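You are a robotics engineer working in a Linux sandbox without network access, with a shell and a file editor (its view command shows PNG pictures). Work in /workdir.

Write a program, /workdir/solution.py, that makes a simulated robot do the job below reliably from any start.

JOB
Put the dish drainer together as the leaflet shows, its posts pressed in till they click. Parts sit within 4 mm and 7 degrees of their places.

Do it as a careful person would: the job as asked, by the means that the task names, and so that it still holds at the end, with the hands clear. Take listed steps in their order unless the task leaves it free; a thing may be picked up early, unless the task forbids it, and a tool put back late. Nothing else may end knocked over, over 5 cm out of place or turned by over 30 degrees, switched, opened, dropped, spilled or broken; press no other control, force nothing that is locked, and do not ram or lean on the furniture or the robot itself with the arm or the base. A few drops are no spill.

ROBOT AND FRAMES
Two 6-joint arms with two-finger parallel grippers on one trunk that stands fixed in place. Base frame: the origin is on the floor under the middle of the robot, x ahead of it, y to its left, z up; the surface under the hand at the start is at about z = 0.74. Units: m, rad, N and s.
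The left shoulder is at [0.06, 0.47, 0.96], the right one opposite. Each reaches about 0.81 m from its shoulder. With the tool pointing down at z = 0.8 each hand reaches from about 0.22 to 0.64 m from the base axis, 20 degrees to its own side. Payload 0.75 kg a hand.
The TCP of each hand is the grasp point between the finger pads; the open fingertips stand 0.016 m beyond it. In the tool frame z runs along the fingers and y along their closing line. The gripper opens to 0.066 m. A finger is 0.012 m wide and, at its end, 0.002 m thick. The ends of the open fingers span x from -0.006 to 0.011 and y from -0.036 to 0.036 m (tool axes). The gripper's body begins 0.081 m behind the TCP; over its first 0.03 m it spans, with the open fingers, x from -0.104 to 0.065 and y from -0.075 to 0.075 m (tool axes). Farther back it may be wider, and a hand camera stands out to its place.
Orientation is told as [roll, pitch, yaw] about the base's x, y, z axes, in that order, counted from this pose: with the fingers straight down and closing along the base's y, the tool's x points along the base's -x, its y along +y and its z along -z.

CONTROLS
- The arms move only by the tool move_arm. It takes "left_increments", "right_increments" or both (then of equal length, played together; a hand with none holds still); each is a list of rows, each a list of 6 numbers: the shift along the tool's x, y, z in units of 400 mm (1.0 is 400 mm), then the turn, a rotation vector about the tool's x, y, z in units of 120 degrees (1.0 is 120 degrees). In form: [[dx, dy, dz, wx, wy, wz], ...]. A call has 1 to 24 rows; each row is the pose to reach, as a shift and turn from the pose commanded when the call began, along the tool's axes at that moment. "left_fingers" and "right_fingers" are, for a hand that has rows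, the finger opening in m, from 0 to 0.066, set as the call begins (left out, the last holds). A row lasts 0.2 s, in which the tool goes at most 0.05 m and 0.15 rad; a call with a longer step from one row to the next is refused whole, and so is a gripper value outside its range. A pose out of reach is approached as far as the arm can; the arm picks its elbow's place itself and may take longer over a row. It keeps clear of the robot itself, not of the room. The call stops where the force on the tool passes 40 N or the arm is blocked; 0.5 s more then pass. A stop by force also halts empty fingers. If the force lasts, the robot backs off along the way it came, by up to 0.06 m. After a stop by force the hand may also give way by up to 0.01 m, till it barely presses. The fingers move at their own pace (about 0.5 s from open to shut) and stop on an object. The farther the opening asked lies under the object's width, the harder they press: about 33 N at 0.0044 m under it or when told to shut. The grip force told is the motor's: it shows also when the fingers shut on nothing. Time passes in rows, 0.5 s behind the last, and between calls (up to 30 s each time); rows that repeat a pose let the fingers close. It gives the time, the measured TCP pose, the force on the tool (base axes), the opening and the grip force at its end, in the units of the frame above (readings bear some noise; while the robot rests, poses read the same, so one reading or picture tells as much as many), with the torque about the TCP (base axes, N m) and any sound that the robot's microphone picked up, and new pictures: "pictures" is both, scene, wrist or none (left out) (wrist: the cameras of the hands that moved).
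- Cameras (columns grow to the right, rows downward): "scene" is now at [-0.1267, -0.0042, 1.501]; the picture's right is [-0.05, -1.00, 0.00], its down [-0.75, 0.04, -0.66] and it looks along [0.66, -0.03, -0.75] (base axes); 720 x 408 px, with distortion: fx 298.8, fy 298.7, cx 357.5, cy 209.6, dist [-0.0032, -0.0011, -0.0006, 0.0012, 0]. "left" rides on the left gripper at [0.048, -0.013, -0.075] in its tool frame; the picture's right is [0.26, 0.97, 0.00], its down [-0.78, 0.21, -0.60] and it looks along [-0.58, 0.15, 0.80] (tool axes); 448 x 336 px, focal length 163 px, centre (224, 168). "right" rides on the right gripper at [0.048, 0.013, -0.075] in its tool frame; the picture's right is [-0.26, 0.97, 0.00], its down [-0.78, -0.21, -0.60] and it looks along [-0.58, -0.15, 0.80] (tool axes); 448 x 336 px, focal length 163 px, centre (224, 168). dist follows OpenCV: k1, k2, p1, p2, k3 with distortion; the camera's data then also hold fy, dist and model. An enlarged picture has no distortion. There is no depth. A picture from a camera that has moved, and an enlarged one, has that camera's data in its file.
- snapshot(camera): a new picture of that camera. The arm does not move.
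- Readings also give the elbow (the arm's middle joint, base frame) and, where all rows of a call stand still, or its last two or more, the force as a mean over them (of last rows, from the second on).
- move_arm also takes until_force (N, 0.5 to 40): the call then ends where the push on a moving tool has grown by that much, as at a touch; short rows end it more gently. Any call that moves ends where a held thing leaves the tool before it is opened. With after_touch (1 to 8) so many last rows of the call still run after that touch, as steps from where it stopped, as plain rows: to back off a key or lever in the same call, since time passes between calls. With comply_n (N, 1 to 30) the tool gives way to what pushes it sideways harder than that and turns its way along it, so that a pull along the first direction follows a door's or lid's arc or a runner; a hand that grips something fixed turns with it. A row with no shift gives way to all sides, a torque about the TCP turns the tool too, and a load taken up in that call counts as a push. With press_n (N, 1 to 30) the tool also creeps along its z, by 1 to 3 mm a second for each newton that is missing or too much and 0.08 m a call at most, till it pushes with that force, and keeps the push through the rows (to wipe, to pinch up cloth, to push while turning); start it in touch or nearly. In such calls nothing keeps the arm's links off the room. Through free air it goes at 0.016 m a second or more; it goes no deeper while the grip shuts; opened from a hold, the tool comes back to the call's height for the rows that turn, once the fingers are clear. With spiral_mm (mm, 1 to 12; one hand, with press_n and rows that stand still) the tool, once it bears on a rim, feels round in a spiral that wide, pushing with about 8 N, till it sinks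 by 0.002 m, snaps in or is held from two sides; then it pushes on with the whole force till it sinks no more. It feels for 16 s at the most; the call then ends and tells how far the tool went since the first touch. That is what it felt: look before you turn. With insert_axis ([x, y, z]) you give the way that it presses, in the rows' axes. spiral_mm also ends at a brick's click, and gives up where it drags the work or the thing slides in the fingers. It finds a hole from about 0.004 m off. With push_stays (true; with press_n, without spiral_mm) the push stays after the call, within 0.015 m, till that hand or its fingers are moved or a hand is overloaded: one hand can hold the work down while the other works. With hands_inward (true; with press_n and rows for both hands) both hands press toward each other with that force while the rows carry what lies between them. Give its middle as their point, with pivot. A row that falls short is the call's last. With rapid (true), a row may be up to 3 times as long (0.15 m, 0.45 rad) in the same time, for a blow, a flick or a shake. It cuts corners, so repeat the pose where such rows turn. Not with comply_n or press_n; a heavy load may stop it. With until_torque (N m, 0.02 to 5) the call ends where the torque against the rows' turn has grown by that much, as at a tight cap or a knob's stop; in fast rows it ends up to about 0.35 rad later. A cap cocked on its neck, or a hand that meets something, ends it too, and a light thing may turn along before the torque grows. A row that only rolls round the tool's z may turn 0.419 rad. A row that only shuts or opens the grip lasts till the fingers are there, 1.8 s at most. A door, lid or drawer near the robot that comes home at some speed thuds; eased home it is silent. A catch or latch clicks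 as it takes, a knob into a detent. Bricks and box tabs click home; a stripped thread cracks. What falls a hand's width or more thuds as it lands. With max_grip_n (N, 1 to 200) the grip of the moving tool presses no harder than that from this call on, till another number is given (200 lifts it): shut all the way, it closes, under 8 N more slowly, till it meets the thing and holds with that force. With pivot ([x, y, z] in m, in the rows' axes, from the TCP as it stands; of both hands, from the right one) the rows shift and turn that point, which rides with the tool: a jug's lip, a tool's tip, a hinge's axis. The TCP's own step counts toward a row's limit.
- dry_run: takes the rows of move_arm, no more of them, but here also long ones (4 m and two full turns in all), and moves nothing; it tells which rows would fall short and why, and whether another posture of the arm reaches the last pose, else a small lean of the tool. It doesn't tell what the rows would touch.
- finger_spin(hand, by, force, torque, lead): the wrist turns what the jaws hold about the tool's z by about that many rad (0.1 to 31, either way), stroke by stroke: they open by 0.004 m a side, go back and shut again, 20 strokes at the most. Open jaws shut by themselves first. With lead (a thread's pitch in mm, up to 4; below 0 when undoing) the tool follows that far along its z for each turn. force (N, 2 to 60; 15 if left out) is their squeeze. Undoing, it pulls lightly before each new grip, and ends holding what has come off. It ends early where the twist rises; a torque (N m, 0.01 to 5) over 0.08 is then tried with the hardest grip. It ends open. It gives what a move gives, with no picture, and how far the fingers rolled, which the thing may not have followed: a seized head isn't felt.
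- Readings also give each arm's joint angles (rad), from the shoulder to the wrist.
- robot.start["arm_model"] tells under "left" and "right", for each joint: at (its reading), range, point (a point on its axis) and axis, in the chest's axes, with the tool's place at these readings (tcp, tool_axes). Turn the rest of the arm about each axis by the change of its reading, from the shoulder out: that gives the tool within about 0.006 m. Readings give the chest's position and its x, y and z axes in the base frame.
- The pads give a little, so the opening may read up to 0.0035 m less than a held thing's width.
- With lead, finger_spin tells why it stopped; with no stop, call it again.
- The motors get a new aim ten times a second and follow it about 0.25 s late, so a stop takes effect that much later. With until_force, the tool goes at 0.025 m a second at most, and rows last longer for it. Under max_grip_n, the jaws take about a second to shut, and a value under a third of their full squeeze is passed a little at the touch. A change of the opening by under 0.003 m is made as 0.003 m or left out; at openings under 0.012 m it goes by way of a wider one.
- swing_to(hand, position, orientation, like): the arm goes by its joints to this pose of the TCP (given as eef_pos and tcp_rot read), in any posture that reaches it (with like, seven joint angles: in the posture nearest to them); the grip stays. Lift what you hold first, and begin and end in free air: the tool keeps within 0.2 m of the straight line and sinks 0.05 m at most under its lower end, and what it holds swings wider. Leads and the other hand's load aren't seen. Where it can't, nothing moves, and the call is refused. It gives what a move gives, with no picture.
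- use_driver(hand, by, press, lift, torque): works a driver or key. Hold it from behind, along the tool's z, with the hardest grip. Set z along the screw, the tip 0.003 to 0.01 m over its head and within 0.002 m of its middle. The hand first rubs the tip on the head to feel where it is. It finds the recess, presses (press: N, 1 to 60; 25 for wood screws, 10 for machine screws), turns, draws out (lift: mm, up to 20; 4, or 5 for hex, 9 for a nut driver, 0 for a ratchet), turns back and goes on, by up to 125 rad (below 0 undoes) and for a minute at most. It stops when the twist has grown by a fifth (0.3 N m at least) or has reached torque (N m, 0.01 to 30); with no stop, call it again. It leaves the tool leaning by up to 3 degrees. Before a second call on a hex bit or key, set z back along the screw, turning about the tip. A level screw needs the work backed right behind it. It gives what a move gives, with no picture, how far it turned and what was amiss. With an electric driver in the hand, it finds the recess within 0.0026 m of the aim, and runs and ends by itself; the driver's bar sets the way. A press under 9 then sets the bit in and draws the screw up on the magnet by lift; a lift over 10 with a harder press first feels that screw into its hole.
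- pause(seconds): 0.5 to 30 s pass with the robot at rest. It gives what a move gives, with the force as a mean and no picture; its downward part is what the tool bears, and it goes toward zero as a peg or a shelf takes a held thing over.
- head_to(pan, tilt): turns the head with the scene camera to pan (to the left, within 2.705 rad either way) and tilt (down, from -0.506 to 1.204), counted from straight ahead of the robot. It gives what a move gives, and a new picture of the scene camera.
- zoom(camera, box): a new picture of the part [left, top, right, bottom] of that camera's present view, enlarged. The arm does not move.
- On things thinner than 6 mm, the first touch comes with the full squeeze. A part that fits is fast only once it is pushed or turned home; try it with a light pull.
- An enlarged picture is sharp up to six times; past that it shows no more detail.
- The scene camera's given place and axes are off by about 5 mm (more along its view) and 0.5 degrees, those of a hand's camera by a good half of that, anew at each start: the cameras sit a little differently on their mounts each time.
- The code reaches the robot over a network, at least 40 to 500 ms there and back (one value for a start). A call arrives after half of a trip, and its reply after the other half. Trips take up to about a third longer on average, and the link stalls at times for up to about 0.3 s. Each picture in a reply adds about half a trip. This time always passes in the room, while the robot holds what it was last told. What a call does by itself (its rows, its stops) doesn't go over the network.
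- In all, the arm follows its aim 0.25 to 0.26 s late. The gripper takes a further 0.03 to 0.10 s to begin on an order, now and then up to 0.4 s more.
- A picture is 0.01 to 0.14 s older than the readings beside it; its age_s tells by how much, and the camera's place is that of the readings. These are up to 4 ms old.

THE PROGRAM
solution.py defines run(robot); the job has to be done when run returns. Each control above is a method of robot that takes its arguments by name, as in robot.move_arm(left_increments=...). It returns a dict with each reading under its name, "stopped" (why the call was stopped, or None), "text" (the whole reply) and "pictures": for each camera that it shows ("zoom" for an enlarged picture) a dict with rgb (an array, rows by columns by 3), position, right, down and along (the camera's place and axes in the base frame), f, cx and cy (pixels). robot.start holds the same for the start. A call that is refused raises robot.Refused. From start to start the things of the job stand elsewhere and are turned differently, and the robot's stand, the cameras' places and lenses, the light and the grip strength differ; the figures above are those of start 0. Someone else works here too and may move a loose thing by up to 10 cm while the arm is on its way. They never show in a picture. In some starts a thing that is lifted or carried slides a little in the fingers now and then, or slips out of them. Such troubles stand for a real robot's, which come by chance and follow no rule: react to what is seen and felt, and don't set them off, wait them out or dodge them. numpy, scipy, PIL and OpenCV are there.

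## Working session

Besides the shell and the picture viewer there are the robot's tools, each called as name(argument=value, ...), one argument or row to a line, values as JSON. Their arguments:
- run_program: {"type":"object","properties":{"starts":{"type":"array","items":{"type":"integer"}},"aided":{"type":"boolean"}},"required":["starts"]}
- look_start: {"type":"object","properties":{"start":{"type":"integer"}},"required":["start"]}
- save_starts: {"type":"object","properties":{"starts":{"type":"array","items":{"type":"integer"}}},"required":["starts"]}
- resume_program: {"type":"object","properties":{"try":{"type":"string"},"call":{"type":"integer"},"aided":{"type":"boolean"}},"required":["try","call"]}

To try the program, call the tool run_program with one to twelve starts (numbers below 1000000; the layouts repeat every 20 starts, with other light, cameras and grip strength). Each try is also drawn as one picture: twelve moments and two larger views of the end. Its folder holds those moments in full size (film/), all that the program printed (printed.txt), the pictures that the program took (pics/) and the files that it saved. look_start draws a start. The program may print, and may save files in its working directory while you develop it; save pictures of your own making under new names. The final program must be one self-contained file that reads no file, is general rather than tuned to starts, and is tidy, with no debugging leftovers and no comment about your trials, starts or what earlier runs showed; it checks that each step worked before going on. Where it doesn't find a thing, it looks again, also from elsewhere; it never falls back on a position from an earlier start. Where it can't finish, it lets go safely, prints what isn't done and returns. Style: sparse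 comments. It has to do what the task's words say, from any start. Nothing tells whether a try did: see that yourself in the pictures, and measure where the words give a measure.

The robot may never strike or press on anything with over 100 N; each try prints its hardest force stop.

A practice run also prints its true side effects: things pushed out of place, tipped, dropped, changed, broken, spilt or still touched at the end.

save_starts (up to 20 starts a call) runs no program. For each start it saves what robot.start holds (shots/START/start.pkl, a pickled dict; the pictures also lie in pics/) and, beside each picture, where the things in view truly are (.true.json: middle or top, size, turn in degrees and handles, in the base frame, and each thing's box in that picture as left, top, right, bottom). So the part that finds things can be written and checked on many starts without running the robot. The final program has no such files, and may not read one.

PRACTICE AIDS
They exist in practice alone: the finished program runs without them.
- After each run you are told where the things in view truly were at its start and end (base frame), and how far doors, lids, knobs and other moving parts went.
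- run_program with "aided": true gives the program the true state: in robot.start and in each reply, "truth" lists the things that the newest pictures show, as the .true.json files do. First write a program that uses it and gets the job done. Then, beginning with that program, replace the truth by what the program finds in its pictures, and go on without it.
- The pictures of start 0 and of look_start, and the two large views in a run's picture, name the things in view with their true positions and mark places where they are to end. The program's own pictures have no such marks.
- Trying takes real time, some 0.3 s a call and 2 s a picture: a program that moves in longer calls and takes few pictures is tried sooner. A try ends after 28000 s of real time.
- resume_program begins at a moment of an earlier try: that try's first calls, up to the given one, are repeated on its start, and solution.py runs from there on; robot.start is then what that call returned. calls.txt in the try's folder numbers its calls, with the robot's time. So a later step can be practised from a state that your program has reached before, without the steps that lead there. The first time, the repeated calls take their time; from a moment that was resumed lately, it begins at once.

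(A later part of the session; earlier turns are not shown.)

```bash
cd /workdir/dev; cat s3_belief.py; cat off.py; cat nn.py; cat k21.py
```

```text
# ---------------------------------------------------------------- belief

def spread_of(shift_mm, turn_deg):
    return np.r_[np.broadcast_to(shift_mm, 3) * MM, np.broadcast_to(turn_deg, 3) * DEG]


class Belief:
    """One Gaussian over the calibrations (vectors) and the poses of things (frames)."""

    def __init__(self):
        self.value, self.index, self.cov = {}, {}, np.zeros((0, 0))

    def put(self, key, value, sigma):
        sigma = np.asarray(sigma, float)
        if key not in self.index:
            self.index[key] = slice(len(self.cov), len(self.cov) + len(sigma))
            self.cov = np.pad(self.cov, (0, len(sigma)))
        i = self.index[key]
        self.value[key] = value
        self.cov[i, :] = self.cov[:, i] = 0
        self.cov[i, i] = np.diag(sigma ** 2) if sigma.ndim == 1 else sigma

    def loosen(self, key, sigma):
        i = self.index[key]
        self.cov[i, i] += np.diag(sigma ** 2) if sigma.ndim == 1 else sigma

    def stepped(self, key, dx):
        v = self.value[key]
        return nudged(v, dx) if v.ndim == 2 else v + dx

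    def jacobian(self, pose, keys):
        H = np.zeros((6, len(self.cov)))
        T = pose(self.value)
        for key in keys:
            i = self.index[key]
            for k, e in enumerate(np.eye(i.stop - i.start)):
                D = pose({**self.value, key: self.stepped(key, 1e-4 * e)})
                W = D[:3, :3] @ T[:3, :3].T
                H[:, i.start + k] = 1e4 * np.r_[D[:3, 3] - T[:3, 3], (W - W.T)[[2, 0, 1], [1, 2, 0]] / 2]
        return T, H

    def absorb(self, H, root, fit):
        """Takes in a fit of the quantity H.state + noise = root.x."""
        gain = np.linalg.solve(root, H @ self.cov).T
        dx = gain @ fit.x
        self.cov = self.cov - gain @ (np.eye(len(fit.x)) - fit.cov) @ gain.T
        for key, i in self.index.items():
            self.value[key] = self.stepped(key, dx[i])

    def snapshot(self):
        return dict(self.value), self.cov.copy()

    def restore(self, saved):
        self.value.update(saved[0])
        n = len(saved[1])
        self.cov[:n, :] = self.cov[:, :n] = 0
        self.cov[:n, :n] = saved[1]


# ---------------------------------------------------------------- arms

JOINTS = [0, 1, 3, 4, 5, 6]


class Chain:
    """Kinematics of one arm as its motors tell it."""
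    STRETCH = 0.599

    def __init__(self, model, chest):
        self.range = np.array(model["range"])[JOINTS]
        axis, point = unit(np.array(model["axis"])[JOINTS]), np.array(model["point"])[JOINTS] + chest
        T = np.eye(4)
        axes, points = [], []
        for a, p, q in zip(axis, point, np.array(model["at"])[JOINTS]):
            axes.append(T[:3, :3] @ a)
            points.append(apply(T, p))
            R = rot(-q * a)
            T = T @ frame(p - R @ p, R)
        T = T @ frame(np.array(model["tcp"]) + chest, Rotation.from_matrix(np.array(model["tool_axes"]).T).as_matrix())
        self.sign = np.sign([a[k] for a, k in zip(axes, (2, 1, 1, 2, 1, 2))])
        self.shoulder = points[1]
        self.upper = (points[2] - points[1]) * (1, 0, 1)
        self.fore = norm(points[4] - points[2])
        self.hand = norm(T[:3, 3] - points[4])
        self.tool = np.round(T[:3, :3])

    def links(self, q):
        """The elbow and the wrist for one set of joints or a stack of them."""
        waist, upper, fore = np.moveaxis(q * self.sign, -1, 0)[:3]

        def link(lean):
            return np.stack([np.sin(lean) * np.cos(waist), np.sin(lean) * np.sin(waist), np.cos(lean)], -1)
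        elbow = self.shoulder + norm(self.upper) * link(upper + np.arctan2(self.upper[0], self.upper[2]))
        return elbow, elbow + self.fore * link(upper + fore)

    def within_reach(self, T):
        """The pose drawn in so far that the elbow keeps some bend."""
        wrist = T[:3, 3] - self.hand * T[:3, 2] - self.shoulder
        return frame(T[:3, 3] - unit(wrist) * max(norm(wrist) - self.STRETCH, 0), T[:3, :3])

    def forward(self, q):
        a = q * self.sign
        R = rot(a[0] * EZ) @ rot(a[1] * EY)
        elbow = self.shoulder + R @ self.upper
        R = R @ rot(a[2] * EY)
        wrist = elbow + self.fore * R[:, 2]
        R = R @ rot(a[3] * EZ) @ rot(a[4] * EY) @ rot(a[5] * EZ)
        return frame(wrist + self.hand * R[:, 2], R @ self.tool)

    def inverse(self, T):
        """Joints for one pose or a stack of them (elbow up, wrist bent down), and the wrist's distance."""
        d = T[..., :3, 3] - self.hand * T[..., :3, 2] - self.shoulder
        l1, l2, far = norm(self.upper), self.fore, norm(d)
        waist = np.arctan2(d[..., 1], d[..., 0])
        aim = np.arctan2(np.hypot(d[..., 0], d[..., 1]), d[..., 2])
        upper = aim - np.arccos(np.clip((l1 ** 2 + far ** 2 - l2 ** 2) / (2 * l1 * far), -1, 1))
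        fore = aim + np.arccos(np.clip((l2 ** 2 + far ** 2 - l1 ** 2) / (2 * l2 * far), -1, 1))
        upper = upper - np.arctan2(self.upper[0], self.upper[2])
        arm = Rotation.from_euler("ZY", np.c_[np.ravel(waist), np.ravel(fore)]).as_matrix().reshape(T[..., :3, :3].shape)
        W = np.swapaxes(arm, -1, -2) @ T[..., :3, :3] @ self.tool.T
        roll, spin = np.arctan2(W[..., 1, 2], W[..., 0, 2]), np.arctan2(W[..., 2, 1], -W[..., 2, 0])
        bend = np.arccos(np.clip(W[..., 2, 2], -1, 1))
        return np.stack([waist, upper, fore - upper, roll, bend, spin], -1) * self.sign, far


class Arm:
    """An arm whose true pose is its reading corrected by joint offsets and a shift of its base.

    Friction and sag keep each joint off its command by a lead, which lies at an end of its slack while it moves.
    """
    STIFFNESS = np.array([200, 300, 200, 50, 90, 15])

    def __init__(self, side, start, belief):
        self.name, self.belief, self.holder = side, belief, None
        self.out = 1 if side == "left" else -1
        self.wall = 0.595 if side == "left" else 0.8
        self.chain = Chain(start["arm_model"][side], np.array(start["chest position"]))
        belief.put(side, np.zeros(15), np.r_[np.array([1.2, 0.6, 0.6, 3, 2.5, 3]) * DEG, [5 * MM] * 3, spread_of((2, 2, 4), 0.4)])
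        self.read(start)
        self.whole = View(start["pictures"][side])
        self.mount = inv(self.reading) @ self.whole.told
        self.command = self.reading
        self.lead = np.zeros(6)
        self.ratings, self.calibrated = {}, False

    def read(self, reply):
        side = self.name
        R = Rotation.from_euler("xyz", reply[side + "_tcp_rot"]).as_matrix() @ DOWN
        self.reading = frame(reply[side + "_eef_pos"], R)
        self.q, self.angles = self.chain.inverse(self.reading)[0], reply[side + "_joint angles"]
        self.force = np.array(reply.get(side + "_mean force", reply[side + "_ft_force"]), float)
        self.width = reply[side + "_grip_width"]

    def true(self, q, values=None):
        cal = (values or self.belief.value)[self.name]
        T = self.chain.forward(q + cal[:6])
        T[:3, 3] += cal[6:9]
        return T

    @property
    def pose(self):
        return self.true(self.q)

    def lens(self, values):
        return self.mount @ twist(values[self.name][9:])

    def joints(self, T):
        cal = self.belief.value[self.name]
        T = np.array(T)
        T[..., :3, 3] -= cal[6:9]
        q, far = self.chain.inverse(T)
        return q - cal[:6], far

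    def leeway(self, q):
        """How much nearer the elbow and the wrist may come to the wall and its sill, and the elbow to what is behind."""
        elbow, wrist = self.chain.links(q)
        side = np.maximum(self.out * elbow[..., 1] + 0.11, self.out * wrist[..., 1] + np.where(wrist[..., 2] > 1.15, 0.11, 0.085))
        return np.minimum(self.wall - side, elbow[..., 0] - self.chain.shoulder[0] + 0.05)

    def comfort(self, T):
        """Joints for the pose or poses, and a cost that is infinite out of reach."""
        q, far = self.joints(T)
        lo, hi = self.chain.range.T
        ok = ((q > lo + 0.05) & (q < hi - 0.05)).all(-1) & (far < 0.596) & (far > 0.16)
        ok &= (q[..., 4] > 0.25) & (np.abs(q[..., 3]) < 1.45) & (np.abs(q[..., 0]) < 2.0) & (self.leeway(q) > 0)
        cost = (np.maximum(far - 0.565, 0) / 0.03) ** 2 + (np.maximum(far - 0.588, 0) / 0.005) ** 2
        cost += 0.4 * q[..., 3] ** 2 + (np.maximum(0.6 - q[..., 4], 0) / 0.35) ** 2
        return q, np.where(ok, cost, np.inf)

    def slope(self, point):
        """How the tool's `point` and its orientation move with each joint."""
        here = self.pose @ frame(point)
        return 1e4 * np.array([gap(here, self.true(self.q + 1e-4 * u) @ frame(point)) for u in np.eye(6)]).T

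    def slack(self, q):
        """The least and the greatest lead at which each joint stands still."""
        reach = norm((self.chain.links(q)[1] - self.chain.shoulder)[:2])
        return 1e-3 * np.array([(-2, -6.5 - 78 * reach, -8, -3, -2.5, -3), (2, 3.5 - 20 * reach, 0, 3, 1.5, 3)])

    def taken_up(self, q, step):
        """The commands' lead with the slack against `step` taken up."""
        lead, (least, most) = self.lead.copy(), self.slack(q)
        for j, play in ((1, 0.006), (2, 0.002), (4, 0.002)):
            if step[j] > (8e-4 if j == 1 else 2e-3) and lead[j] < most[j] - play:
                lead[j] = most[j]
            if step[j] < -2e-3 and lead[j] > least[j] + play:
                lead[j] = least[j]
        return lead

    def free_lead(self):
        """The commands' lead without any push."""
        least, most = self.slack(self.q)
        return np.clip(self.lead, least - 0.002, most + 0.002)

    def rows(self, path):
        """The poses to command so that the joints go through `path`."""
        poses, at, self.lead = [self.command], self.q, self.free_lead()
        for q in path:
            self.lead = self.taken_up(q, q - at)
            self.lead[1] = np.clip(self.lead[1], *self.slack(q)[:, 1])
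            poses += self.bridge(poses[-1], self.chain.forward(q + self.lead))
            at = q
        return poses[1:]

    @staticmethod
    def bridge(A, B):
        x = gap(A, B)
        n = int(max(norm(x[:3]) / 0.048, norm(x[3:]) / 0.145)) + 1
        return [nudged(A, x * k / n) for k in range(1, n + 1)]

    def miss(self, T, point):
        return gap(self.pose @ frame(point), T @ frame(point))

    def step_for(self, wish, point, scale=spread_of(0.5, 0.4), freedom=(0.05,) * 6):
        """The joint step that best moves the tool's `point` by `wish`."""
        J = self.slope(point) / scale[:, None]
        return np.linalg.solve(J.T @ J + np.diag(np.power(freedom, -2)), J.T @ (wish / scale))
# offline helpers: exec the program parts into one namespace
import pickle,glob,sys,numpy as np,cv2,time
from u import folder,load,pics,save,tile,draw,indexed
src=''.join(open('/workdir/dev/'+f).read() for f in ('s1_core.py','s2_models.py','s3_belief.py','s4_rig.py','s5_plan.py','s6_find.py','s7_job.py','d_log.py'))
open('/tmp/prog.py','w').write(src); exec(compile(src,'/tmp/prog.py','exec'),globals())
np.set_printoptions(precision=2,suppress=True,linewidth=200)
class Fake:
    def __init__(s,start): s.start=start
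def replay(L,upto=None,job=None):
    """job with the logged belief at each call; views by call index"""
    g=job or Job(Fake(L[0][2])); out={}; by={t.name:t for t in g.things}; by.update(g.arms)
    for i,(n,k,r,v) in enumerate(L):
        if upto is not None and i>upto: break
        if 'left_eef_pos' in r: g.take(r)
        if v:
            g.belief.value.update(v[0])
            for name,(h,kn) in v[1].items(): by[name].holder=by.get(h); by[name].known=kn
        if 'scene' in r.get('pictures',{}): g.scene=View(r['pictures']['scene'])
        for c,p in r.get('pictures',{}).items():
            out[i if i else c]=g.view(k['camera'] if c=='zoom' else c,p)
    return g,out
def overlay(g,view,things,s=2):
    view.pose=g.eye(view.camera); S=[]
    for t in things:
        T=inv(view.pose)@g.where(t); S.append(Sight(view,t.shape.visible,lambda x,T=T:T,g.blockers(view,[t])))
    return draw(S,np.zeros(1),s)
def bright(v,s=1):
    im=v.rgb.astype(float); im=255*(im/np.percentile(im,99.5)).clip(0,1)**0.65
    return cv2.resize(im.astype(np.uint8),None,fx=s,fy=s,interpolation=cv2.INTER_CUBIC)
def gba(fits,keys,iters=4,reach=2,prior=2.):
    for it in range(iters):
        H=np.eye(len(keys))/prior**2; g=np.zeros(len(keys)); back=[]
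        for f in fits:
            f.refine((reach,reach))
            As=[];Bs=[];ds=[];ws=[]
            for s in f.seen():
                A=(s.jacobian(f.x,f.sigma)*s.normal[:,:,None]).sum(1)
                T=s.place(f.x); eye=inv(T)[:3,3]; idx=s.E[:,11].astype(int)
                B=np.zeros((len(A),len(keys)))
                for j,k in enumerate(keys):
                    G[k]+=1e-3; E=s.raw(eye); G[k]-=1e-3
                    B[:,j]=((s.view.pixels(apply(T,E[idx,:3]))-s.uv)*s.normal).sum(1)/1e-3
                d,c=s.offsets(reach); As.append(A);Bs.append(B);ds.append(d);ws.append(c/(1+(d/(.4*reach))**2)**2)
            if not As: continue
            A,B,d,w=np.vstack(As),np.vstack(Bs),np.concatenate(ds),np.concatenate(ws)
            Haa=np.linalg.inv(A.T@(A*w[:,None])+np.eye(A.shape[1])); Hab=A.T@(B*w[:,None])
            back.append((f,Haa@Hab))
            H+=B.T@(B*w[:,None])-Hab.T@Haa@Hab; g+=B.T@(w*d)-Hab.T@Haa@(A.T@(w*d)-f.x/np.where(f.sigma>0,f.sigma,1))
        dz=np.linalg.solve(H,g)
        for f,M in back: f.x=f.x-(M@dz)*f.sigma
        for k,z in zip(keys,dz): G[k]+=z
    sd=np.sqrt(np.diag(np.linalg.inv(H)))
    print(' '.join('%s=%.2f(%.2f)'%(k,G[k],s) for k,s in zip(keys,sd)),'support',np.array([f.support for f in fits]))
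def multi(views,shape,T0,sig,others=(),vs=(0.7,0.25)):
    def vis(eye):
        E=indexed(shape.edges)(eye)
        return E if isinstance(shape,Hoop) else E[~hidden(eye,E[:,:3],shape.solids)]
    S=[]
    for k,v in enumerate(views):
        s=Sight(v,vis,lambda x,k=k,v=v:inv(nudged(v.pose,x[6+6*k:12+6*k]))@nudged(T0,x[:6]),placed(inv(v.pose),list(v.solids)+list(others)))
        s.raw=shape.edges; S.append(s)
    f=Fit(S,np.r_[sig,np.concatenate([spread_of(*vs) if v.camera!='scene' else spread_of(.5,.05) for v in views])])
    f.T=lambda: nudged(T0,f.x[:6])
    return f
def tp(t): return flat(*t['centre'][:2],t['foot_top_z'][0],t['yaw']*DEG)
def at_call(run,idx,_c={}):
    """job (belief as updated after the looks) and view at an absolute call index; handles resumed runs"""
    d=folder(run)
    if _c.get('run')!=run: _c.update(run=run,L=load(run))
    L=_c['L']; f=sorted(glob.glob(d+'/state_*.pkl'),key=lambda s:int(s.split('_')[-1][:-4]))
    o=int(f[0].split('_')[-1][:-4]) if 'arm_model' not in L[0][2] or L[0][2].get('clock',0)>0 else 0
    i=idx-o; g,V=replay([('x',{},{},None)]+L[1:],i,_U(open(f[0],'rb')).load()) if o else replay(L,i)
    j=next((k for k in range(i+1,len(L)) if L[k][0]!='zoom'),len(L)-1); g.belief.value.update(L[j][3][0])
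    g.by={t.name:t for t in g.things}; g.by.update(g.arms)
    for name,(h,kn) in L[j][3][1].items(): g.by[name].holder=g.by.get(h); g.by[name].known=kn
    v=V.get(i)
    if v: v.pose=g.eye(v.camera)
    return g,v
import sys,re,glob
sys.path.insert(0,'/workdir/dev')
def folder(r):
    a,_,b=r.partition(':'); return sorted(glob.glob('/workdir/runs/%s_start%s'%(a,b or '*')))[0]
lo=int(sys.argv[2]) if len(sys.argv)>2 else 0; hi=int(sys.argv[3]) if len(sys.argv)>3 else 10**9
for l in open(folder(sys.argv[1])+'/notes.txt'):
    m=re.match(r'\s*(\d+) ',l)
    if m and not lo<=int(m.group(1))<=hi or ' route ' in l and 'short 0.0' in l: continue
    l=re.sub(r'\[[^\]\[a-z]*\]',lambda m:'['+' '.join('%.1f'%float(x) for x in m.group(0)[1:-1].split())+']' if ',' not in m.group(0) and ':' not in m.group(0) and ' cand ' not in l else m.group(0),l)
    print(re.sub(r' +',' ',l).strip().replace("'",""))
from off import *
ims=[]
for a in sys.argv[1:]:
    r,s,i,name=a.split(':')
    for k in (2,1,0):
        g,v=at_call(r+':'+s,int(i)-k)
        im=overlay(g,v,[g.by[n] for n in name.split(',')],2); im=cv2.resize(im,None,fx=420/im.shape[0],fy=420/im.shape[0],interpolation=cv2.INTER_AREA)
        im=im[:,max(0,(im.shape[1]-560)//2):][:,:560].copy()
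        cv2.putText(im,a,(3,14),0,0.5,(255,0,0),1); ims.append(im)
save('v',tile(ims,3))
```

```bash
cd /workdir/dev; sed -n '/^class Part/,/^class Post(/p' s2_models.py | head -230; grep -n "class \|def " s1_core.py
```

```text
20:def rot(v):
24:def rotvec(R):
28:def frame(p=(0, 0, 0), R=None):
36:def flat(x, y, z, yaw=0.0):
40:def inv(T):
44:def apply(T, P):
48:def twist(x):
52:def untwist(T):
56:def nudged(T, x):
61:def gap(A, B):
66:def raised(T, dz):
70:def along(T, dz):
74:def norm(v):
78:def unit(v):
83:def yaw_of(T):
87:def tilt_of(T):
91:def corners(lo, hi):
95:def solid(points):
100:def box(lo, hi):
104:def prism(x, y, r, z0, z1):
109:def placed(T, solids):
114:def distance(P, solids):
119:def hidden(eye, P, solids):
140:def edge_rows(P, T, out, channel, sign):
146:def line(a, b, step=3 * MM):
152:def arc(centre, r, u=EX, v=EY, a0=0.0, a1=2 * np.pi, n=12):
158:def segment(a, b, out, channel=ANY, sign=0, step=3 * MM):
162:def ring(centre, r, channel=ANY, sign=0, u=EX, v=EY, n=12):
167:def tube(curve, r, eye, channel=ANY, sign=0):
174:def egg(centre, r, height, eye, n=28):
185:class View:
188:    def __init__(self, picture):
198:    def masked(self, mask):
204:    def changes(self, earlier):
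221:    def pixels(self, P):
225:    def project(self, P):
228:    def rays(self, uv):
232:    def on_level(self, uv, z):
236:    def inside(self, uv, margin=2):
239:    def logs(self):
244:    def channel(self, which):
254:    def slope(self, which):
270:    def response(self, which, spread):
296:class Sight:
299:    def __init__(self, view, edges, place, blockers=()):
302:    def prepare(self, x):
318:    def shares(self):
324:    def jacobian(self, x, steps):
332:    def evidence(self, uv, spread, rows=slice(None)):
344:    def offsets(self, reach):
364:class Fit:
367:    def __init__(self, sights, sigma):
374:    def seen(self):
377:    def find(self, tries=1500):
384:    def search(self, spreads, tries):
400:            def score(Z):
415:    def refine(self, reaches=(4, 3, 2, 2, 1.5)):
```

```bash
cd /workdir/dev; sed -n '/^class View/,$p' s1_core.py; cat d_log.py
```

```text
class View:
    BINS = 16

    def __init__(self, picture):
        self.rgb = np.asarray(picture["rgb"])
        self.h, self.w = self.rgb.shape[:2]
        self.f = picture["f"]
        self.centre = np.array([picture["cx"], picture["cy"]]) - 0.5
        axes = np.array([picture[k] for k in ("right", "down", "along")], float).T
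        self.told = frame(picture["position"], Rotation.from_matrix(axes).as_matrix())
        self.pose = self.told
        self.mask, self.cache = None, {}

    def masked(self, mask):
        """The same view with its edges kept only under the mask."""
        view = copy.copy(self)
        view.mask, view.cache = cv2.GaussianBlur(mask.astype(np.float32), (0, 0), 1), {}
        return view

    def changes(self, earlier):
        """Where the picture differs from the first to show that part, among earlier ones taken from the same place."""
        changed, left = np.zeros((self.h, self.w), bool), np.ones((self.h, self.w), bool)
        pixels = np.mgrid[:self.h, :self.w][::-1].reshape(2, -1).T
        for old in earlier:
            uv = old.pixels(self.rays(pixels) @ self.pose[:3, :3] @ self.told[:3, :3].T @ old.told[:3, :3]).reshape(self.h, self.w, 2)
            shared, scale = old.inside(uv), self.f / old.f
            if (shared & left).any():
                reach = np.ones((5, 5), np.uint8)
                low, high = (cv2.remap(op(old.logs(), reach), uv.astype(np.float32), None, cv2.INTER_LINEAR)
                             for op in (cv2.erode, cv2.dilate))
                now = cv2.GaussianBlur(self.logs(), (0, 0), 0.6 * scale)
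                now -= np.median((now - (low + high) / 2)[shared], 0)
                changed |= shared & left & (np.maximum(low - now, now - high).max(2) > 0.07)
                left &= ~shared
        return changed

    def pixels(self, P):
        """Pixels of points given in the camera's frame."""
        return self.centre + self.f * P[..., :2] / np.maximum(P[..., 2:], 0.005)

    def project(self, P):
        return self.pixels(apply(inv(self.pose), P))

    def rays(self, uv):
        xy = (np.atleast_2d(uv) - self.centre) / self.f
        return np.c_[xy, np.ones(len(xy))] @ self.pose[:3, :3].T

    def on_level(self, uv, z):
        d = self.rays(uv)
        return self.pose[:3, 3] + d * ((z - self.pose[2, 3]) / d[:, 2])[:, None]

    def inside(self, uv, margin=2):
        return ((uv > margin) & (uv < np.array([self.w, self.h]) - 1 - margin)).all(-1)

    def logs(self):
        if "logs" not in self.cache:
            self.cache["logs"] = np.log(cv2.GaussianBlur(self.rgb.astype(np.float32), (0, 0), 0.7) + 12)
        return self.cache["logs"]

    def channel(self, which):
        r, g, b = cv2.split(self.logs())
        if which == LIGHT:
            return np.exp((r + g + b) / 3)
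        if which == TEAL:
            return np.clip((g + b) / 2 - r, -0.1, 0.7)
        if which == WOOD:
            return np.clip(r - b, -0.25, 1.2)
        return np.clip((r + g) / 2 - b, 0.2, 1.6)

    def slope(self, which):
        if ("slope", which) not in self.cache:
            if which == ANY:
                g = self.slope(LIGHT)
                for other in (0.7 * self.slope(TEAL), 0.7 * self.slope(YELLOW)):
                    g = np.where((norm(other) > norm(g))[..., None], other, g)
            else:
                plane = self.channel(which)
                g = np.dstack([cv2.Sobel(plane, -1, 1, 0), cv2.Sobel(plane, -1, 0, 1)]) / 8
                if which == LIGHT:
                    g /= cv2.GaussianBlur(plane, (0, 0), 4)[..., None]
                if self.mask is not None:
                    g *= self.mask[..., None]
            self.cache["slope", which] = g
        return self.cache["slope", which]

    def response(self, which, spread):
        """Edge evidence by direction, widened by `spread` pixels; maps shrink as it grows."""
        if ("raw", which) not in self.cache:
            g = self.slope(which)
            size = norm(g) + 1e-6
            weight = size ** 2 / (size ** 2 + 0.035 ** 2)
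            maps = []
            for k in range(self.BINS):
                a = 2 * np.pi * k / self.BINS
                c = (g[..., 0] * np.float32(np.cos(a)) + g[..., 1] * np.float32(np.sin(a))) / size
                c = np.square(c if which == ANY else np.maximum(c, 0))
                maps.append(cv2.convertScaleAbs(np.square(np.square(c)) * weight, alpha=127))
            self.cache["raw", which] = maps
        if (which, spread) not in self.cache:
            shrink = max(1, spread // 2)
            maps = []
            for m in self.cache["raw", which]:
                if spread > 1:
                    m = cv2.dilate(cv2.blur(m, (2, 2)), np.ones((spread | 1, spread | 1), np.uint8))[::shrink, ::shrink]
                maps.append(cv2.GaussianBlur(m, (0, 0), 0.6 * spread / shrink))
            maps = np.array(maps)
            maps = maps.astype(np.int8) - np.round(0.6 * maps.mean(0)).astype(np.int8)
            self.cache[which, spread] = np.pad(maps, ((0, 0), (1, 1), (1, 1))), shrink
        return self.cache[which, spread]


class Sight:
    """The visible edges of one thing in one view; `place(x)` is the thing in the camera's frame."""

    def __init__(self, view, edges, place, blockers=()):
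        self.view, self.edges, self.place, self.blockers = view, edges, place, blockers

    def prepare(self, x):
        T = self.place(x)
        E = self.edges(inv(T)[:3, 3])
        P = apply(T, E[:, :3])
        uv = self.view.pixels(P)
        keep = (P[:, 2] > 0.02) & self.view.inside(uv)
        keep[keep] = ~hidden(np.zeros(3), P[keep], self.blockers)
        E, P, uv = E[keep], P[keep], uv[keep]
        tangent = self.view.pixels(P + 1e-4 * E[:, 3:6] @ T[:3, :3].T) - uv
        out = self.view.pixels(P + 1e-4 * E[:, 6:9] @ T[:3, :3].T) - uv
        n = unit(tangent)[:, ::-1] * (1, -1)
        n *= np.where((n * out).sum(1) * np.where(E[:, 10] < 0, -1, 1) < 0, -1, 1)[:, None]
        keep = norm(tangent) * P[:, 2] / self.view.f > 0.12e-4
        self.E, self.uv, self.normal, self.depth = E[keep], uv[keep], n[keep], P[keep, 2]
        return len(self.E)

    def shares(self):
        """Weights by which points that fall together in the picture count once."""
        cells = np.round(self.uv * self.depth.mean() / self.view.f / 0.004).astype(int) @ (1, 10000)
        _, index, counts = np.unique(cells, return_inverse=True, return_counts=True)
        return 1 / counts[index]

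    def jacobian(self, x, steps):
        J = np.zeros((len(self.E), 2, len(x)))
        for k in np.flatnonzero(steps):
            y = x.copy()
            y[k] += 0.01 * steps[k]
            J[:, :, k] = 100 * (self.view.pixels(apply(self.place(y), self.E[:, :3])) - self.uv)
        return J

    def evidence(self, uv, spread, rows=slice(None)):
        """Summed response for each set of pixels in uv (sets, points, 2)."""
        total = np.zeros(len(uv))
        normal, channel = self.normal[rows], self.E[rows, 9]
        k = np.round(np.arctan2(normal[:, 1], normal[:, 0]) * View.BINS / (2 * np.pi)).astype(int) % View.BINS
        for which in np.unique(channel):
            maps, shrink = self.view.response(int(which), spread)
            m = channel == which
            ij = (uv[:, m] / shrink + 1.5).astype(int)
            total += maps[k[m], ij[..., 1].clip(0, maps.shape[1] - 1), ij[..., 0].clip(0, maps.shape[2] - 1)].sum(1)
        return total / 127

    def offsets(self, reach):
        """For each point the distance along its normal to the picture's edge, and how clear that edge is."""
        d = np.arange(-reach - 1, reach + 1.1, 0.5)
        at = (self.uv[:, None] + d[None, :, None] * self.normal[:, None]).astype(np.float32)
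        rise = np.zeros(at.shape[:2])
        for which in np.unique(self.E[:, 9]):
            m = self.E[:, 9] == which
            g = cv2.remap(self.view.slope(int(which)), at[m], None, cv2.INTER_CUBIC)
            r = (g * self.normal[m, None]).sum(2)
            r = np.abs(r) if which == ANY else np.maximum(r, 0)
            rise[m] = r * (r / (norm(g) + 1e-6)) ** 2
        mid, before, after = rise[:, 1:-1], rise[:, :-2], rise[:, 2:]
        clear = mid ** 2 / (mid ** 2 + 0.03 ** 2)
        merit = (mid >= before) * (mid > after) * np.sqrt(mid) * np.exp(-(d[1:-1] / reach) ** 2)
        i, j = np.arange(len(mid)), merit.argmax(1)
        bend = np.minimum(before[i, j] - 2 * mid[i, j] + after[i, j], -1e-9)
        fine = np.clip(0.25 * (before[i, j] - after[i, j]) / bend, -0.25, 0.25)
        return d[1:-1][j] + fine, clear[i, j] * (merit[i, j] > 0)


class Fit:
    """Finds the x (prior: zero mean, deviations sigma) that lays the sights' edges on the pictures."""

    def __init__(self, sights, sigma):
        self.sights = sights
        self.sigma = np.array(sigma, float)
        self.x = np.zeros(len(self.sigma))
        self.cov = np.diag(self.sigma ** 2)
        self.support, self.count, self.merit = 0.0, 0, 0.0

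    def seen(self):
        return [s for s in self.sights if s.prepare(self.x)]

    def find(self, tries=1500):
        sights = self.seen()
        if sights:
            doubt = np.median(np.concatenate([norm(norm(s.jacobian(self.x, self.sigma))) for s in sights]))
            self.search([s for s in (16, 8, 4) if s < 0.7 * doubt] + [2], tries).refine()
        return self

    def search(self, spreads, tries):
        scale = np.where(self.sigma > 0, self.sigma, 1)
        root = np.diag((self.sigma > 0) * 1.0)
        for spread in spreads:
            sights = self.seen()
            count = sum(len(s.E) for s in sights)
            if not count:
                break
            rows = slice(None, None, 1 + count // 260)
            J = [s.jacobian(self.x, self.sigma)[rows] for s in sights]
            points = sum(map(len, J))
            motion = sum(j.reshape(-1, len(scale)).T @ j.reshape(-1, len(scale)) for j in J) / points
            local = np.linalg.cholesky(np.linalg.inv(motion / spread ** 2 + 2 * np.eye(len(scale)))) * (self.sigma > 0)[:, None]
            if spread != spreads[0]:
                root = 1.5 * local

            def score(Z):
                total = sum(s.evidence(s.uv[rows] + (Z @ j.reshape(-1, len(scale)).T).reshape(len(Z), -1, 2), spread, rows)
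                            for s, j in zip(sights, J))
                return total / points - 0.004 * ((Z + self.x / scale) ** 2).sum(1)

            Z = RNG.normal(size=(tries if spread == spreads[0] else 300, len(scale))) @ root.T
            Z[0] = 0
            S = score(Z)
            for keep, size in ((40, 1.0), (30, 0.8), (20, 0.6), (10, 0.45), (6, 0.3), (4, 0.2)):
                best = np.argsort(-S)[:keep]
                new = Z[RNG.choice(best, 300)] + size * RNG.normal(size=(300, len(scale))) @ local.T
                Z, S = np.vstack([Z[best], new]), np.r_[S[best], score(new)]
            self.x = self.x + Z[S.argmax()] * self.sigma
        return self

    def refine(self, reaches=(4, 3, 2, 2, 1.5)):
        scale = np.where(self.sigma > 0, self.sigma, 1)
        for reach in reaches:
            sights = self.seen()
            if not sights:
                self.support = self.merit = 0.0
                break
            A = np.vstack([(s.jacobian(self.x, self.sigma) * s.normal[:, :, None]).sum(1) for s in sights])
            found = [s.offsets(reach) for s in sights]
            d, clear = (np.concatenate(c) for c in zip(*found))
            trust = np.concatenate([1 / (1 + (0.25 * MM * s.view.f / s.depth) ** 2) for s in sights])
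            z = np.zeros(len(scale))
            for _ in range(5):
                w = trust * clear / (1 + ((d - A @ z) / (0.35 * reach)) ** 2) ** 2
                H = A.T @ (A * w[:, None]) + np.eye(len(z))
                z = np.linalg.solve(H, A.T @ (w * d) - self.x / scale)
            self.x = self.x + z * self.sigma
            self.cov = np.linalg.inv(H) * np.outer(self.sigma, self.sigma)
            hits = clear * (np.abs(d - A @ z) < 1.2)
            self.support, self.count = hits.mean(), len(hits)
            self.merit = (hits - 0.35) @ np.concatenate([s.shares() for s in sights])
        return self


import pickle,time,traceback
np.set_printoptions(precision=2,suppress=True,linewidth=200)
NOTES=[]
def note(*a):
    t=' '.join('s%.2f n%d m%.0f x%.1f'%(x.support,x.count,x.merit,norm(x.x/np.where(x.sigma>0,x.sigma,1))) if isinstance(x,Fit) else str(x) for x in a)
    NOTES.append('%4d %s'%(len(LOG.log)-1+OFFSET if LOG else 0,t))
    if not t.startswith((' ','FETCH','DELI','PLACED','TROUBLE')) or not LOG: print(NOTES[-1])
    if LOG: open('notes_live.txt','a').write(NOTES[-1]+'\n')
LOG=None
class Logged:
    def __init__(s,r): s.r=r; s.start=r.start; s.Refused=r.Refused; s.log=[('start',{},r.start,None)]; s.rig=None; s.truth=r.start.get('truth')
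    def __getattr__(s,name):
        def f(**k):
            st=(dict(s.rig.belief.value),{t.name:(t.holder and t.holder.name,t.known) for t in s.rig.things})
            r=getattr(s.r,name)(**k)
            if r.get('truth') and r.get('pictures'): s.truth=r['truth']
            s.log.append((name,k,{**r,'pictures':{c:{a:b for a,b in p.items() if a!='rgb'} for c,p in r.get('pictures',{}).items()}},st))
            odd=[l for l in r['text'].split('\n') if name=='move_arm' and not l.startswith(('left','right','clock','chest','head','stops so far','hardest press','stopped in'))]
            if odd or r.get('stopped'): note(' TEXT',r.get('stopped'),odd)
            return r
        return f
    def save(s):
        pickle.dump(s.log,open('log.pkl','wb')); open('notes.txt','w').write('\n'.join(NOTES)+'\n')
def main(job):
    if RESUME: job.survey=lambda:None
    job.work()
import io,types
class _P(pickle.Pickler):
    def persistent_id(s,o):
        if isinstance(o,type) and globals().get(o.__name__) is o and o.__module__==Job.__module__: return ('c',o.__name__)
        if o is LOG: return ('log',)
        if isinstance(o,View): o.cache={}
class _U(pickle.Unpickler):
    def persistent_load(s,p): return LOG if p[0]=='log' else globals()[p[1]]
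def checkpoint(job):
    if LOG: _P(open('state_%d.pkl'%(len(LOG.log)-1+OFFSET),'wb')).dump(job)
OFFSET=0; RESUME=None
def run(robot):
    global LOG,OFFSET
    LOG=Logged(robot); t=time.process_time()
    try:
        if RESUME:
            import glob
            job=_U(open('/workdir/runs/%s/state_%d.pkl'%RESUME,'rb')).load(); OFFSET=RESUME[1]
        else: job=Job(LOG)
        LOG.rig=job; main(job)
    except Exception: note('ERROR',' | '.join(l.strip() for l in traceback.format_exc().split('\n') if l.startswith('  File') or not l.startswith(' '))[-300:])
    finally: note('cpu %.0f calls %d peak %.0f MB'%(time.process_time()-t,len(LOG.log),__import__('resource').getrusage(0).ru_maxrss/1024)); LOG.save()
```

```bash
cd /workdir/dev; grep -n "^class " s2_models.py; sed -n '/^class Shape/,/^class Post(/p' s2_models.py | awk '/^class (Shape|Hoop|Grasp)\(?[:S(]/{p=1} /^class (Base|Board|HoopBoard|PostBoard|Cup|Dish|Divider|Gripper|Trunk)/{p=0} p' ; sed -n '/^class Hoop(/,/^class [A-GI-Z]/p' s2_models.py
```

```text
21:class Gripper:
77:class Trunk:
128:class Grasp:
151:class Shape:
191:class Base(Shape):
213:class Hoop(Shape):
245:class Dish(Shape):
264:class Cup(Shape):
285:class Divider(Shape):
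309:class Post(Shape):
335:class HoopBoard(Shape):
348:class PostBoard(Shape):
class Shape:
    boxes, columns, floors = (), (), ()
    folds = 2
    trust, stray = 0.6, 4
    falls, pokes = [], []

    def __init__(self):
        self.solids = [box(mm(*lo), mm(*hi)) for lo, hi in list(self.boxes) + list(self.floors)]
        self.solids += [prism(*mm(x, y, r, z0, z1 - 1.2)) for x, y, r, z0, z1 in self.columns]
        self.cloud = np.vstack([slab(*b) for b in self.boxes] + [column(*c) for c in self.columns])
        self.measure()

    def measure(self):
        self.flats = [box(mm(*lo), mm(*hi)) for lo, hi in self.floors]
        P = np.vstack([self.cloud] + [corners(mm(*lo), mm(*hi)) for lo, hi in self.floors])
        self.hull = P[ConvexHull(P).vertices]
        self.envelope = solid(self.hull)
        self.middle = (P.min(0) + P.max(0)) / 2
        self.turns = np.array([flat(0, 0, 0, 2 * np.pi * k / self.folds) for k in range(self.folds)])
        self.grasps = self.holds()

    def holds(self):
        return []

    def resting(self, R, level):
        """Its pose when turned by R, with its middle over the origin and its lowest point at `level`, and the period of its looks."""
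        period = 2 * np.pi / (self.folds if abs(R[2, 2]) > 0.999 else 1)
        return frame(np.r_[-(R @ self.middle)[:2], level - (self.hull @ R[2]).min()], R), period

    def leanings(self):
        """Turns that bring each of its sides up."""
        for polar in np.arange(9) * np.pi / 8:
            n = max(1, int(np.ceil(15.9 * np.sin(polar) / self.folds)))
            yield from (rot(polar * EY) @ rot(2 * np.pi * k / n / self.folds * EZ) for k in range(n))

    def visible(self, eye):
        E = self.edges(eye)
        return E[~hidden(eye, E[:, :3], self.solids)]


class Hoop(Shape):
    feet = mm((0, 45, 0), (0, -45, 0))
    trust, falls = 0.52, [(0, 90, 0)]

    def __init__(self):
        y, z, r = mm(45, 85, 22.5)
        parts = [line((0, r - y, z), (0, y - r, z))]
        for s in (-1, 1):
            parts += [line((0, s * y, 0.001), (0, s * y, 0.03), 2 * MM), line((0, s * y, 0.03), (0, s * y, z - r)),
                      arc(np.array([0, s * (y - r), z - r]), r, s * EY, EZ, 0, np.pi / 2, 7)]
        self.wire = join(parts)
        self.cloud = np.vstack([self.wire[0] + 3 * MM * d for d in (EX, -EX, EY, -EY, EZ)] + [self.feet])
        path = mm((0, -45, 0), (0, -45, 71), (0, -31, 85), (0, 31, 85), (0, 45, 71), (0, 45, 0))
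        self.solids = [rod(a, b, 2.2 * MM) for a, b in zip(path, path[1:])] + [prism(*mm(0, y, 4.2, 15, 18.5)) for y in (-45, 45)]
        self.measure()

    def holds(self):
        # A pinch on the straight bar lets the hoop swing; the bend does not.
        grasps = fan((0, 40.5, 76.5), EX, 6, 0.0, range(-60, 61, 10))
        for y, z, across in ((45, 56, EY), (-45, 56, EY), (45, 36, EY), (-45, 36, EY),
                             (38.4, 78.4, unit(EY + EZ)), (-38.4, 78.4, unit(EY - EZ))):
            grasps += tips((-3, y, z), across, -EX, 6, RESCUE, range(-55, 1, 11))
        return grasps + tips((-3, 0, 85), EZ, -EX, 6, RESCUE, (-30, 0, 30))

    def edges(self, eye):
        ends = np.vstack([ring(foot + 0.8 * MM * EZ, 2.95 * MM, n=10) for foot in self.feet])
        return np.vstack([tube(self.wire, 2.95 * MM, eye), ends[(ends[:, 6:9] * unit((eye - ends[:, :3]) * (1, 1, 0))).sum(1) > 0.5]])

    def visible(self, eye):
        return self.edges(eye)


class Hoop(Shape):
    feet = mm((0, 45, 0), (0, -45, 0))
    trust, falls = 0.52, [(0, 90, 0)]

    def __init__(self):
        y, z, r = mm(45, 85, 22.5)
        parts = [line((0, r - y, z), (0, y - r, z))]
        for s in (-1, 1):
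            parts += [line((0, s * y, 0.001), (0, s * y, 0.03), 2 * MM), line((0, s * y, 0.03), (0, s * y, z - r)),
                      arc(np.array([0, s * (y - r), z - r]), r, s * EY, EZ, 0, np.pi / 2, 7)]
        self.wire = join(parts)
        self.cloud = np.vstack([self.wire[0] + 3 * MM * d for d in (EX, -EX, EY, -EY, EZ)] + [self.feet])
        path = mm((0, -45, 0), (0, -45, 71), (0, -31, 85), (0, 31, 85), (0, 45, 71), (0, 45, 0))
        self.solids = [rod(a, b, 2.2 * MM) for a, b in zip(path, path[1:])] + [prism(*mm(0, y, 4.2, 15, 18.5)) for y in (-45, 45)]
        self.measure()

    def holds(self):
        # A pinch on the straight bar lets the hoop swing; the bend does not.
        grasps = fan((0, 40.5, 76.5), EX, 6, 0.0, range(-60, 61, 10))
        for y, z, across in ((45, 56, EY), (-45, 56, EY), (45, 36, EY), (-45, 36, EY),
                             (38.4, 78.4, unit(EY + EZ)), (-38.4, 78.4, unit(EY - EZ))):
            grasps += tips((-3, y, z), across, -EX, 6, RESCUE, range(-55, 1, 11))
        return grasps + tips((-3, 0, 85), EZ, -EX, 6, RESCUE, (-30, 0, 30))

    def edges(self, eye):
        ends = np.vstack([ring(foot + 0.8 * MM * EZ, 2.95 * MM, n=10) for foot in self.feet])
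        return np.vstack([tube(self.wire, 2.95 * MM, eye), ends[(ends[:, 6:9] * unit((eye - ends[:, :3]) * (1, 1, 0))).sum(1) > 0.5]])

    def visible(self, eye):
        return self.edges(eye)


class Dish(Shape):
```

```bash
cd /workdir/dev; cat s5_plan.py; ls /workdir/runs | tail -14; ls /workdir/runs/039_start208 | head -20; cat /workdir/runs/039_start208/printed.txt
```

```text
# ---------------------------------------------------------------- planning

class Seat:
    """A place in a host, or in the open; a part rises by `depth` mm before it is free of it."""

    def __init__(self, host, x, y, z, depth, R=None):
        self.host, self.pose, self.depth = host, frame(mm(x, y, z), R), depth * MM


BACK = 0.05


class Room:
    """What a hand and its load have to keep clear of, as things stand."""

    def __init__(self, rig, arm, but=()):
        clouds = [Trunk.cloud]
        self.flats = Trunk.solids + list(rig.keep_out) + [np.array([[0, -a.out, 0, a.wall]]) for a in rig.arms.values()]
        for thing in rig.things:
            if thing.known and not any(link in but or link is arm for link in thing.chain()):
                T = rig.where(thing)
                clouds.append(apply(T, thing.shape.cloud))
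                self.flats += placed(T, thing.shape.flats)
        clouds += [apply(other.pose, Gripper.cloud(other.width)) for other in rig.arms.values() if arm and other is not arm]
        self.cloud = np.vstack(clouds)

    def around(self, p, radius):
        return self.cloud[norm(self.cloud - p) < radius]

    def floor(self, P):
        return min(P[:, 2].min() - TABLE, distance(P, self.flats))

    def clearance(self, T, width, load=None, cloud=None):
        """`load` is a shape and its pose in the tool's frame."""
        P = apply(inv(T), self.cloud if cloud is None else cloud)
        least = min(Gripper.distance(P, width), self.floor(apply(T, Gripper.outline(width))))
        if load:
            shape, held = load
            P = apply(inv(held), P)
            least = min(least, distance(P[norm(P - shape.middle) < 0.11], [shape.envelope]), self.floor(apply(T @ held, shape.hull)))
        return least


def crowding(clearance):
    return np.inf if clearance < 1.5 * MM else (max(9 * MM - clearance, 0) / (4 * MM)) ** 2


class Access:
    """What it costs to hold a shape at a pose, by arm, grasp and turn of its symmetry; hopeful till the room is checked."""

    def __init__(self, arms, room, shape, grasps, pose, rise):
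        self.room, self.grasps, self.lift = room, grasps, frame(rise * EZ)
        self.near = room.around(pose[:3, 3], 0.3)
        self.tools = T = pose @ np.array([shape.turns @ g.pose for g in grasps])
        low = (T[..., 2, :3] @ np.array([g.outline.T for g in grasps])).min(2) + T[..., 2, 3]
        ease = np.array([[g.touches] for g in grasps]) * (0.005 + np.maximum(apply(pose, shape.hull)[:, 2].min() - low, 0))
        T[..., 2, 3] += ease
        lean = np.where(low + ease > TABLE, np.arccos(np.clip(-T[..., 2, 2], -1, 1)), np.inf)
        reach = [np.max([arm.comfort(P)[1] for P in (T, along(T, -BACK), self.lift @ T)], 0) for arm in arms]
        self.cost = np.array(reach) + (lean / (63 * DEG)) ** 2
        self.seen = np.zeros(lean.shape, bool)

    def checked(self, f, s):
        """Whether the room's share of this cost was known; it is now."""
        if self.seen[f, s]:
            return True
        g, T, cost = self.grasps[f], self.tools[f, s], 0.0
        for tool, width in ((T, g.opening), (along(T, -BACK / 2), g.opening), (along(T, -BACK), g.opening), (self.lift @ T, g.width)):
            if np.isfinite(cost):
                cost = max(cost, crowding(self.room.clearance(tool, width, cloud=self.near)))
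        self.cost[:, f, s] += cost
        self.seen[f, s] = True
        return False


Move = namedtuple("Move", "cost arm grasp start stop turn", defaults=[None] * 5)


class Planner(Rig):
    keep_out = ()
    PARK = (0.32, 0.46, 1.02)

    def other(self, arm):
        return next(a for a in self.arms.values() if a is not arm)

    def load(self, arm):
        part = self.held(arm)
        return part and (part.shape, self.belief.value[part.name])

    def rating(self, arm, shape):
        """The grasps' own costs, raised where the hand's camera would not see the part's feet."""
        if shape not in arm.ratings:
            costs = []
            for g in shape.grasps:
                P = apply(inv(g.pose), shape.feet)
                seen = arm.whole.inside(arm.whole.pixels(apply(inv(arm.mount), P)), 8)
                seen &= ~hidden(arm.mount[:3, 3], P, Gripper.fingers(g.width))
                fits = Gripper.distance(apply(inv(g.pose), shape.cloud), g.opening) > 3 * MM
                costs.append(g.cost + 1.2 * (1 - seen.mean()) + 1.5 * (not seen.any()) if fits else np.inf)
            arm.ratings[shape] = np.array(costs)
        return arm.ratings[shape]

    def seat_pose(self, seat):
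        return self.where(seat.host) @ seat.pose

    def plan(self, part, seats, stages=()):
        """The first move on the cheapest way into one of the seats, if need be through stages where the part is gripped anew."""
        arms, shape, room = list(self.arms.values()), part.shape, Room(self, None, [part])
        grasps, own = shape.grasps, np.array([self.rating(arm, shape) for arm in arms])
        if part.holder in arms:
            grasps, own = grasps + [copy.copy(part.grasp)], np.c_[own, [np.inf, np.inf]]
            grasps[-1].pose = inv(self.belief.value[part.name])
        places = list(seats) + list(stages)
        stops = [Access(arms, room, shape, grasps, self.seat_pose(seat), seat.depth + 0.018) for seat in places]
        source = Access(arms, room, shape, grasps, self.where(part), part.seat.depth + 0.012 if part.seat else 0.02)
        while stops:
            hold = np.array([stop.cost.min(2) for stop in stops])
            onward = np.r_[np.zeros(len(seats)), np.full(len(stages), np.inf)]
            for _ in range(4):
                arrive = (hold + onward[:, None, None]).min(0)
                onward = np.minimum(onward, (own + 0.6 * hold + arrive).min((1, 2)) + 1.5)
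            moves, at, sure = [], source, True
            while at not in stops[:len(seats)]:
                total = own + 0.6 * at.cost.min(2) + arrive
                in_hand = at is source and part.holder in arms
                if in_hand:
                    total[:] = np.inf
                    total[arms.index(part.holder), -1] = arrive[arms.index(part.holder), -1]
                a, f = np.unravel_index(total.argmin(), total.shape)
                if np.isinf(total[a, f]):
                    return Move(np.inf)
                n = (hold[:, a, f] + onward).argmin()
                s, t = at.cost[a, f].argmin(), stops[n].cost[a, f].argmin()
                moves.append(Move(total[a, f], arms[a], f, shape.turns[s], places[n], shape.turns[t]))
                sure = sure and (in_hand or at.checked(f, s)) and stops[n].checked(f, t)
                if not sure:
                    break
                at = stops[n]
            if sure:
                note("  plan", ["%.1f %s %d" % (m.cost, m.arm.name, m.grasp) for m in moves])  # DEV
                return moves[0]
        return Move(np.inf)

    def lifted(self, arm, q, height, load):
        """Joints that put the hand and its load above `height`, drawn in as far as the reach needs."""
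        T = arm.true(q)
        low = apply(T, Gripper.outline(arm.width))[:, 2].min()
        if load:
            low = min(low, apply(T @ load[1], load[0].hull)[:, 2].min())
        if low >= height:
            return q
        T = raised(T, height - low)
        inward = unit((arm.chain.shoulder - T[:3, 3]) * (1, 1, 0))
        for k in range(30):
            q, far = arm.joints(frame(0.005 * k * inward) @ T)
            if far < 0.59:
                break
        return q

    def route(self, arm, goal, width, margin):
        """Joint waypoints to `goal` by the lowest way that is clear."""
        room, load = Room(self, arm), self.load(arm)
        ends = [(arm.true(q)[:3, 3], room.clearance(arm.true(q), width, load)) for q in (arm.q, goal)]
        best, leeway = None, min(arm.leeway(arm.q), arm.leeway(goal), 0) - 0.008
        for height in TABLE + np.array([0, 0.05, 0.07, 0.09, 0.11, 0.13, 0.15, 0.18, 0.22]):
            stops = [arm.q, self.lifted(arm, arm.q, height, load), self.lifted(arm, goal, height, load), goal]
            short = 0.0
            for q0, q1 in zip(stops, stops[1:]):
                for q in self.joint_line(arm, q0, q1, 0.02) if q0 is not q1 else []:
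                    T = arm.true(q)
                    need = min([margin] + [c - 1.5 * MM + 0.2 * norm(T[:2, 3] - p[:2]) for p, c in ends])
                    short = max(short, need - room.clearance(T, width, load), 2 * (leeway - arm.leeway(q)))
            if best is None or short < max(best[0] - MM, 1e-9):
                best = short, stops
            if short <= 0:
                break
        note("  route", arm.name, "h %.2f short %.1f" % (height, best[0] / MM))  # DEV
        if best[0] > 0.6 * margin:
            raise Trouble("there is no clear way for the %s hand" % arm.name)
        return best[1]

    def lift_out(self, arm):
        """Raises a load that is still in or against something."""
        part = self.held(arm)
        for _ in range(7):
            if not part or distance(apply(inv(self.where(part)), Room(self, arm).cloud), [part.shape.envelope]) > 2.5 * MM:
                break
            self.relax(arm)
            self.glide(arm, raised(arm.pose, 0.018), self.belief.value[part.name][:3, 3], 0.008, 0.004)

    def watch(self, thing):
        fit = self.match([self.zoom("scene", self.hull(thing))], thing, self.play(thing, 1, 0.3))
        note("  watch", thing.name, fit)  # DEV
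        if fit.count > 60 and fit.support < 0.75 * thing.shape.trust:
            raise Trouble("the %s has been moved" % thing.name, thing)

    def travel(self, arm, T, width=None, margin=0.022, beside=None):
        """Takes the hand to T; before it goes down there, it checks that the thing `beside` has stayed in place."""
        self.lift_out(arm)
        stops = self.route(arm, arm.joints(T)[0], max(arm.width, width or 0), margin)
        legs = [self.joint_line(arm, q0, q1) if q0 is not q1 else [] for q0, q1 in zip(stops, stops[1:])]
        descends = beside and legs[1] and arm.true(stops[2])[2, 3] > T[2, 3] + 0.02
        for k, path in enumerate([legs[0] + legs[1], legs[2]] if descends else [sum(legs, [])]):
            if k:
                self.watch(beside.chain()[-1])
            if self.follow(arm, path, width=None if k else width):
                raise Trouble("the %s hand was stopped on its way" % arm.name)

    def parking(self, arm):
        return frame(np.array(self.PARK) * (1, arm.out, 1), DOWN)

    def aimed(self, arm, eye, target):
        """The easiest pose that has the hand's camera at `eye`, looking past the fingers at `target`."""
        ray, way = unit(np.array([-0.12, 0, 1])), unit(target - eye)
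        R = Rotation.align_vectors([way], [ray])[0].as_matrix()
        poses = np.array([frame(eye, rot(a * way) @ R) @ frame(-arm.mount[:3, 3]) for a in np.arange(12) * np.pi / 6])
        q, cost = arm.comfort(poses)
        cost = cost + 0.3 * q[:, 5] ** 2
        return poses[cost.argmin()] if np.isfinite(cost.min()) else None

    def go(self, arm, T, margin=0.022):
        if norm(arm.pose[:3, 3] - T[:3, 3]) > 0.04 or norm(gap(arm.pose, T)[3:]) > 0.15:
            self.travel(arm, T, margin=margin)
038_start190
038_start195
039_start200
039_start201
039_start202
039_start203
039_start205
039_start206
039_start208
039_start209
040_start200
040_start205
040_start208
040_start209
pics
printed.txt
solution.py
Looking again: the hoop 5 does not go in.
Looking again: the hoop 6 has turned in the fingers.
Looking again: the hoop 6 is not seen in its place.
Looking again: the hoop 6 is not where it was.
Looking again: the hoop 6 is not where it was.
```

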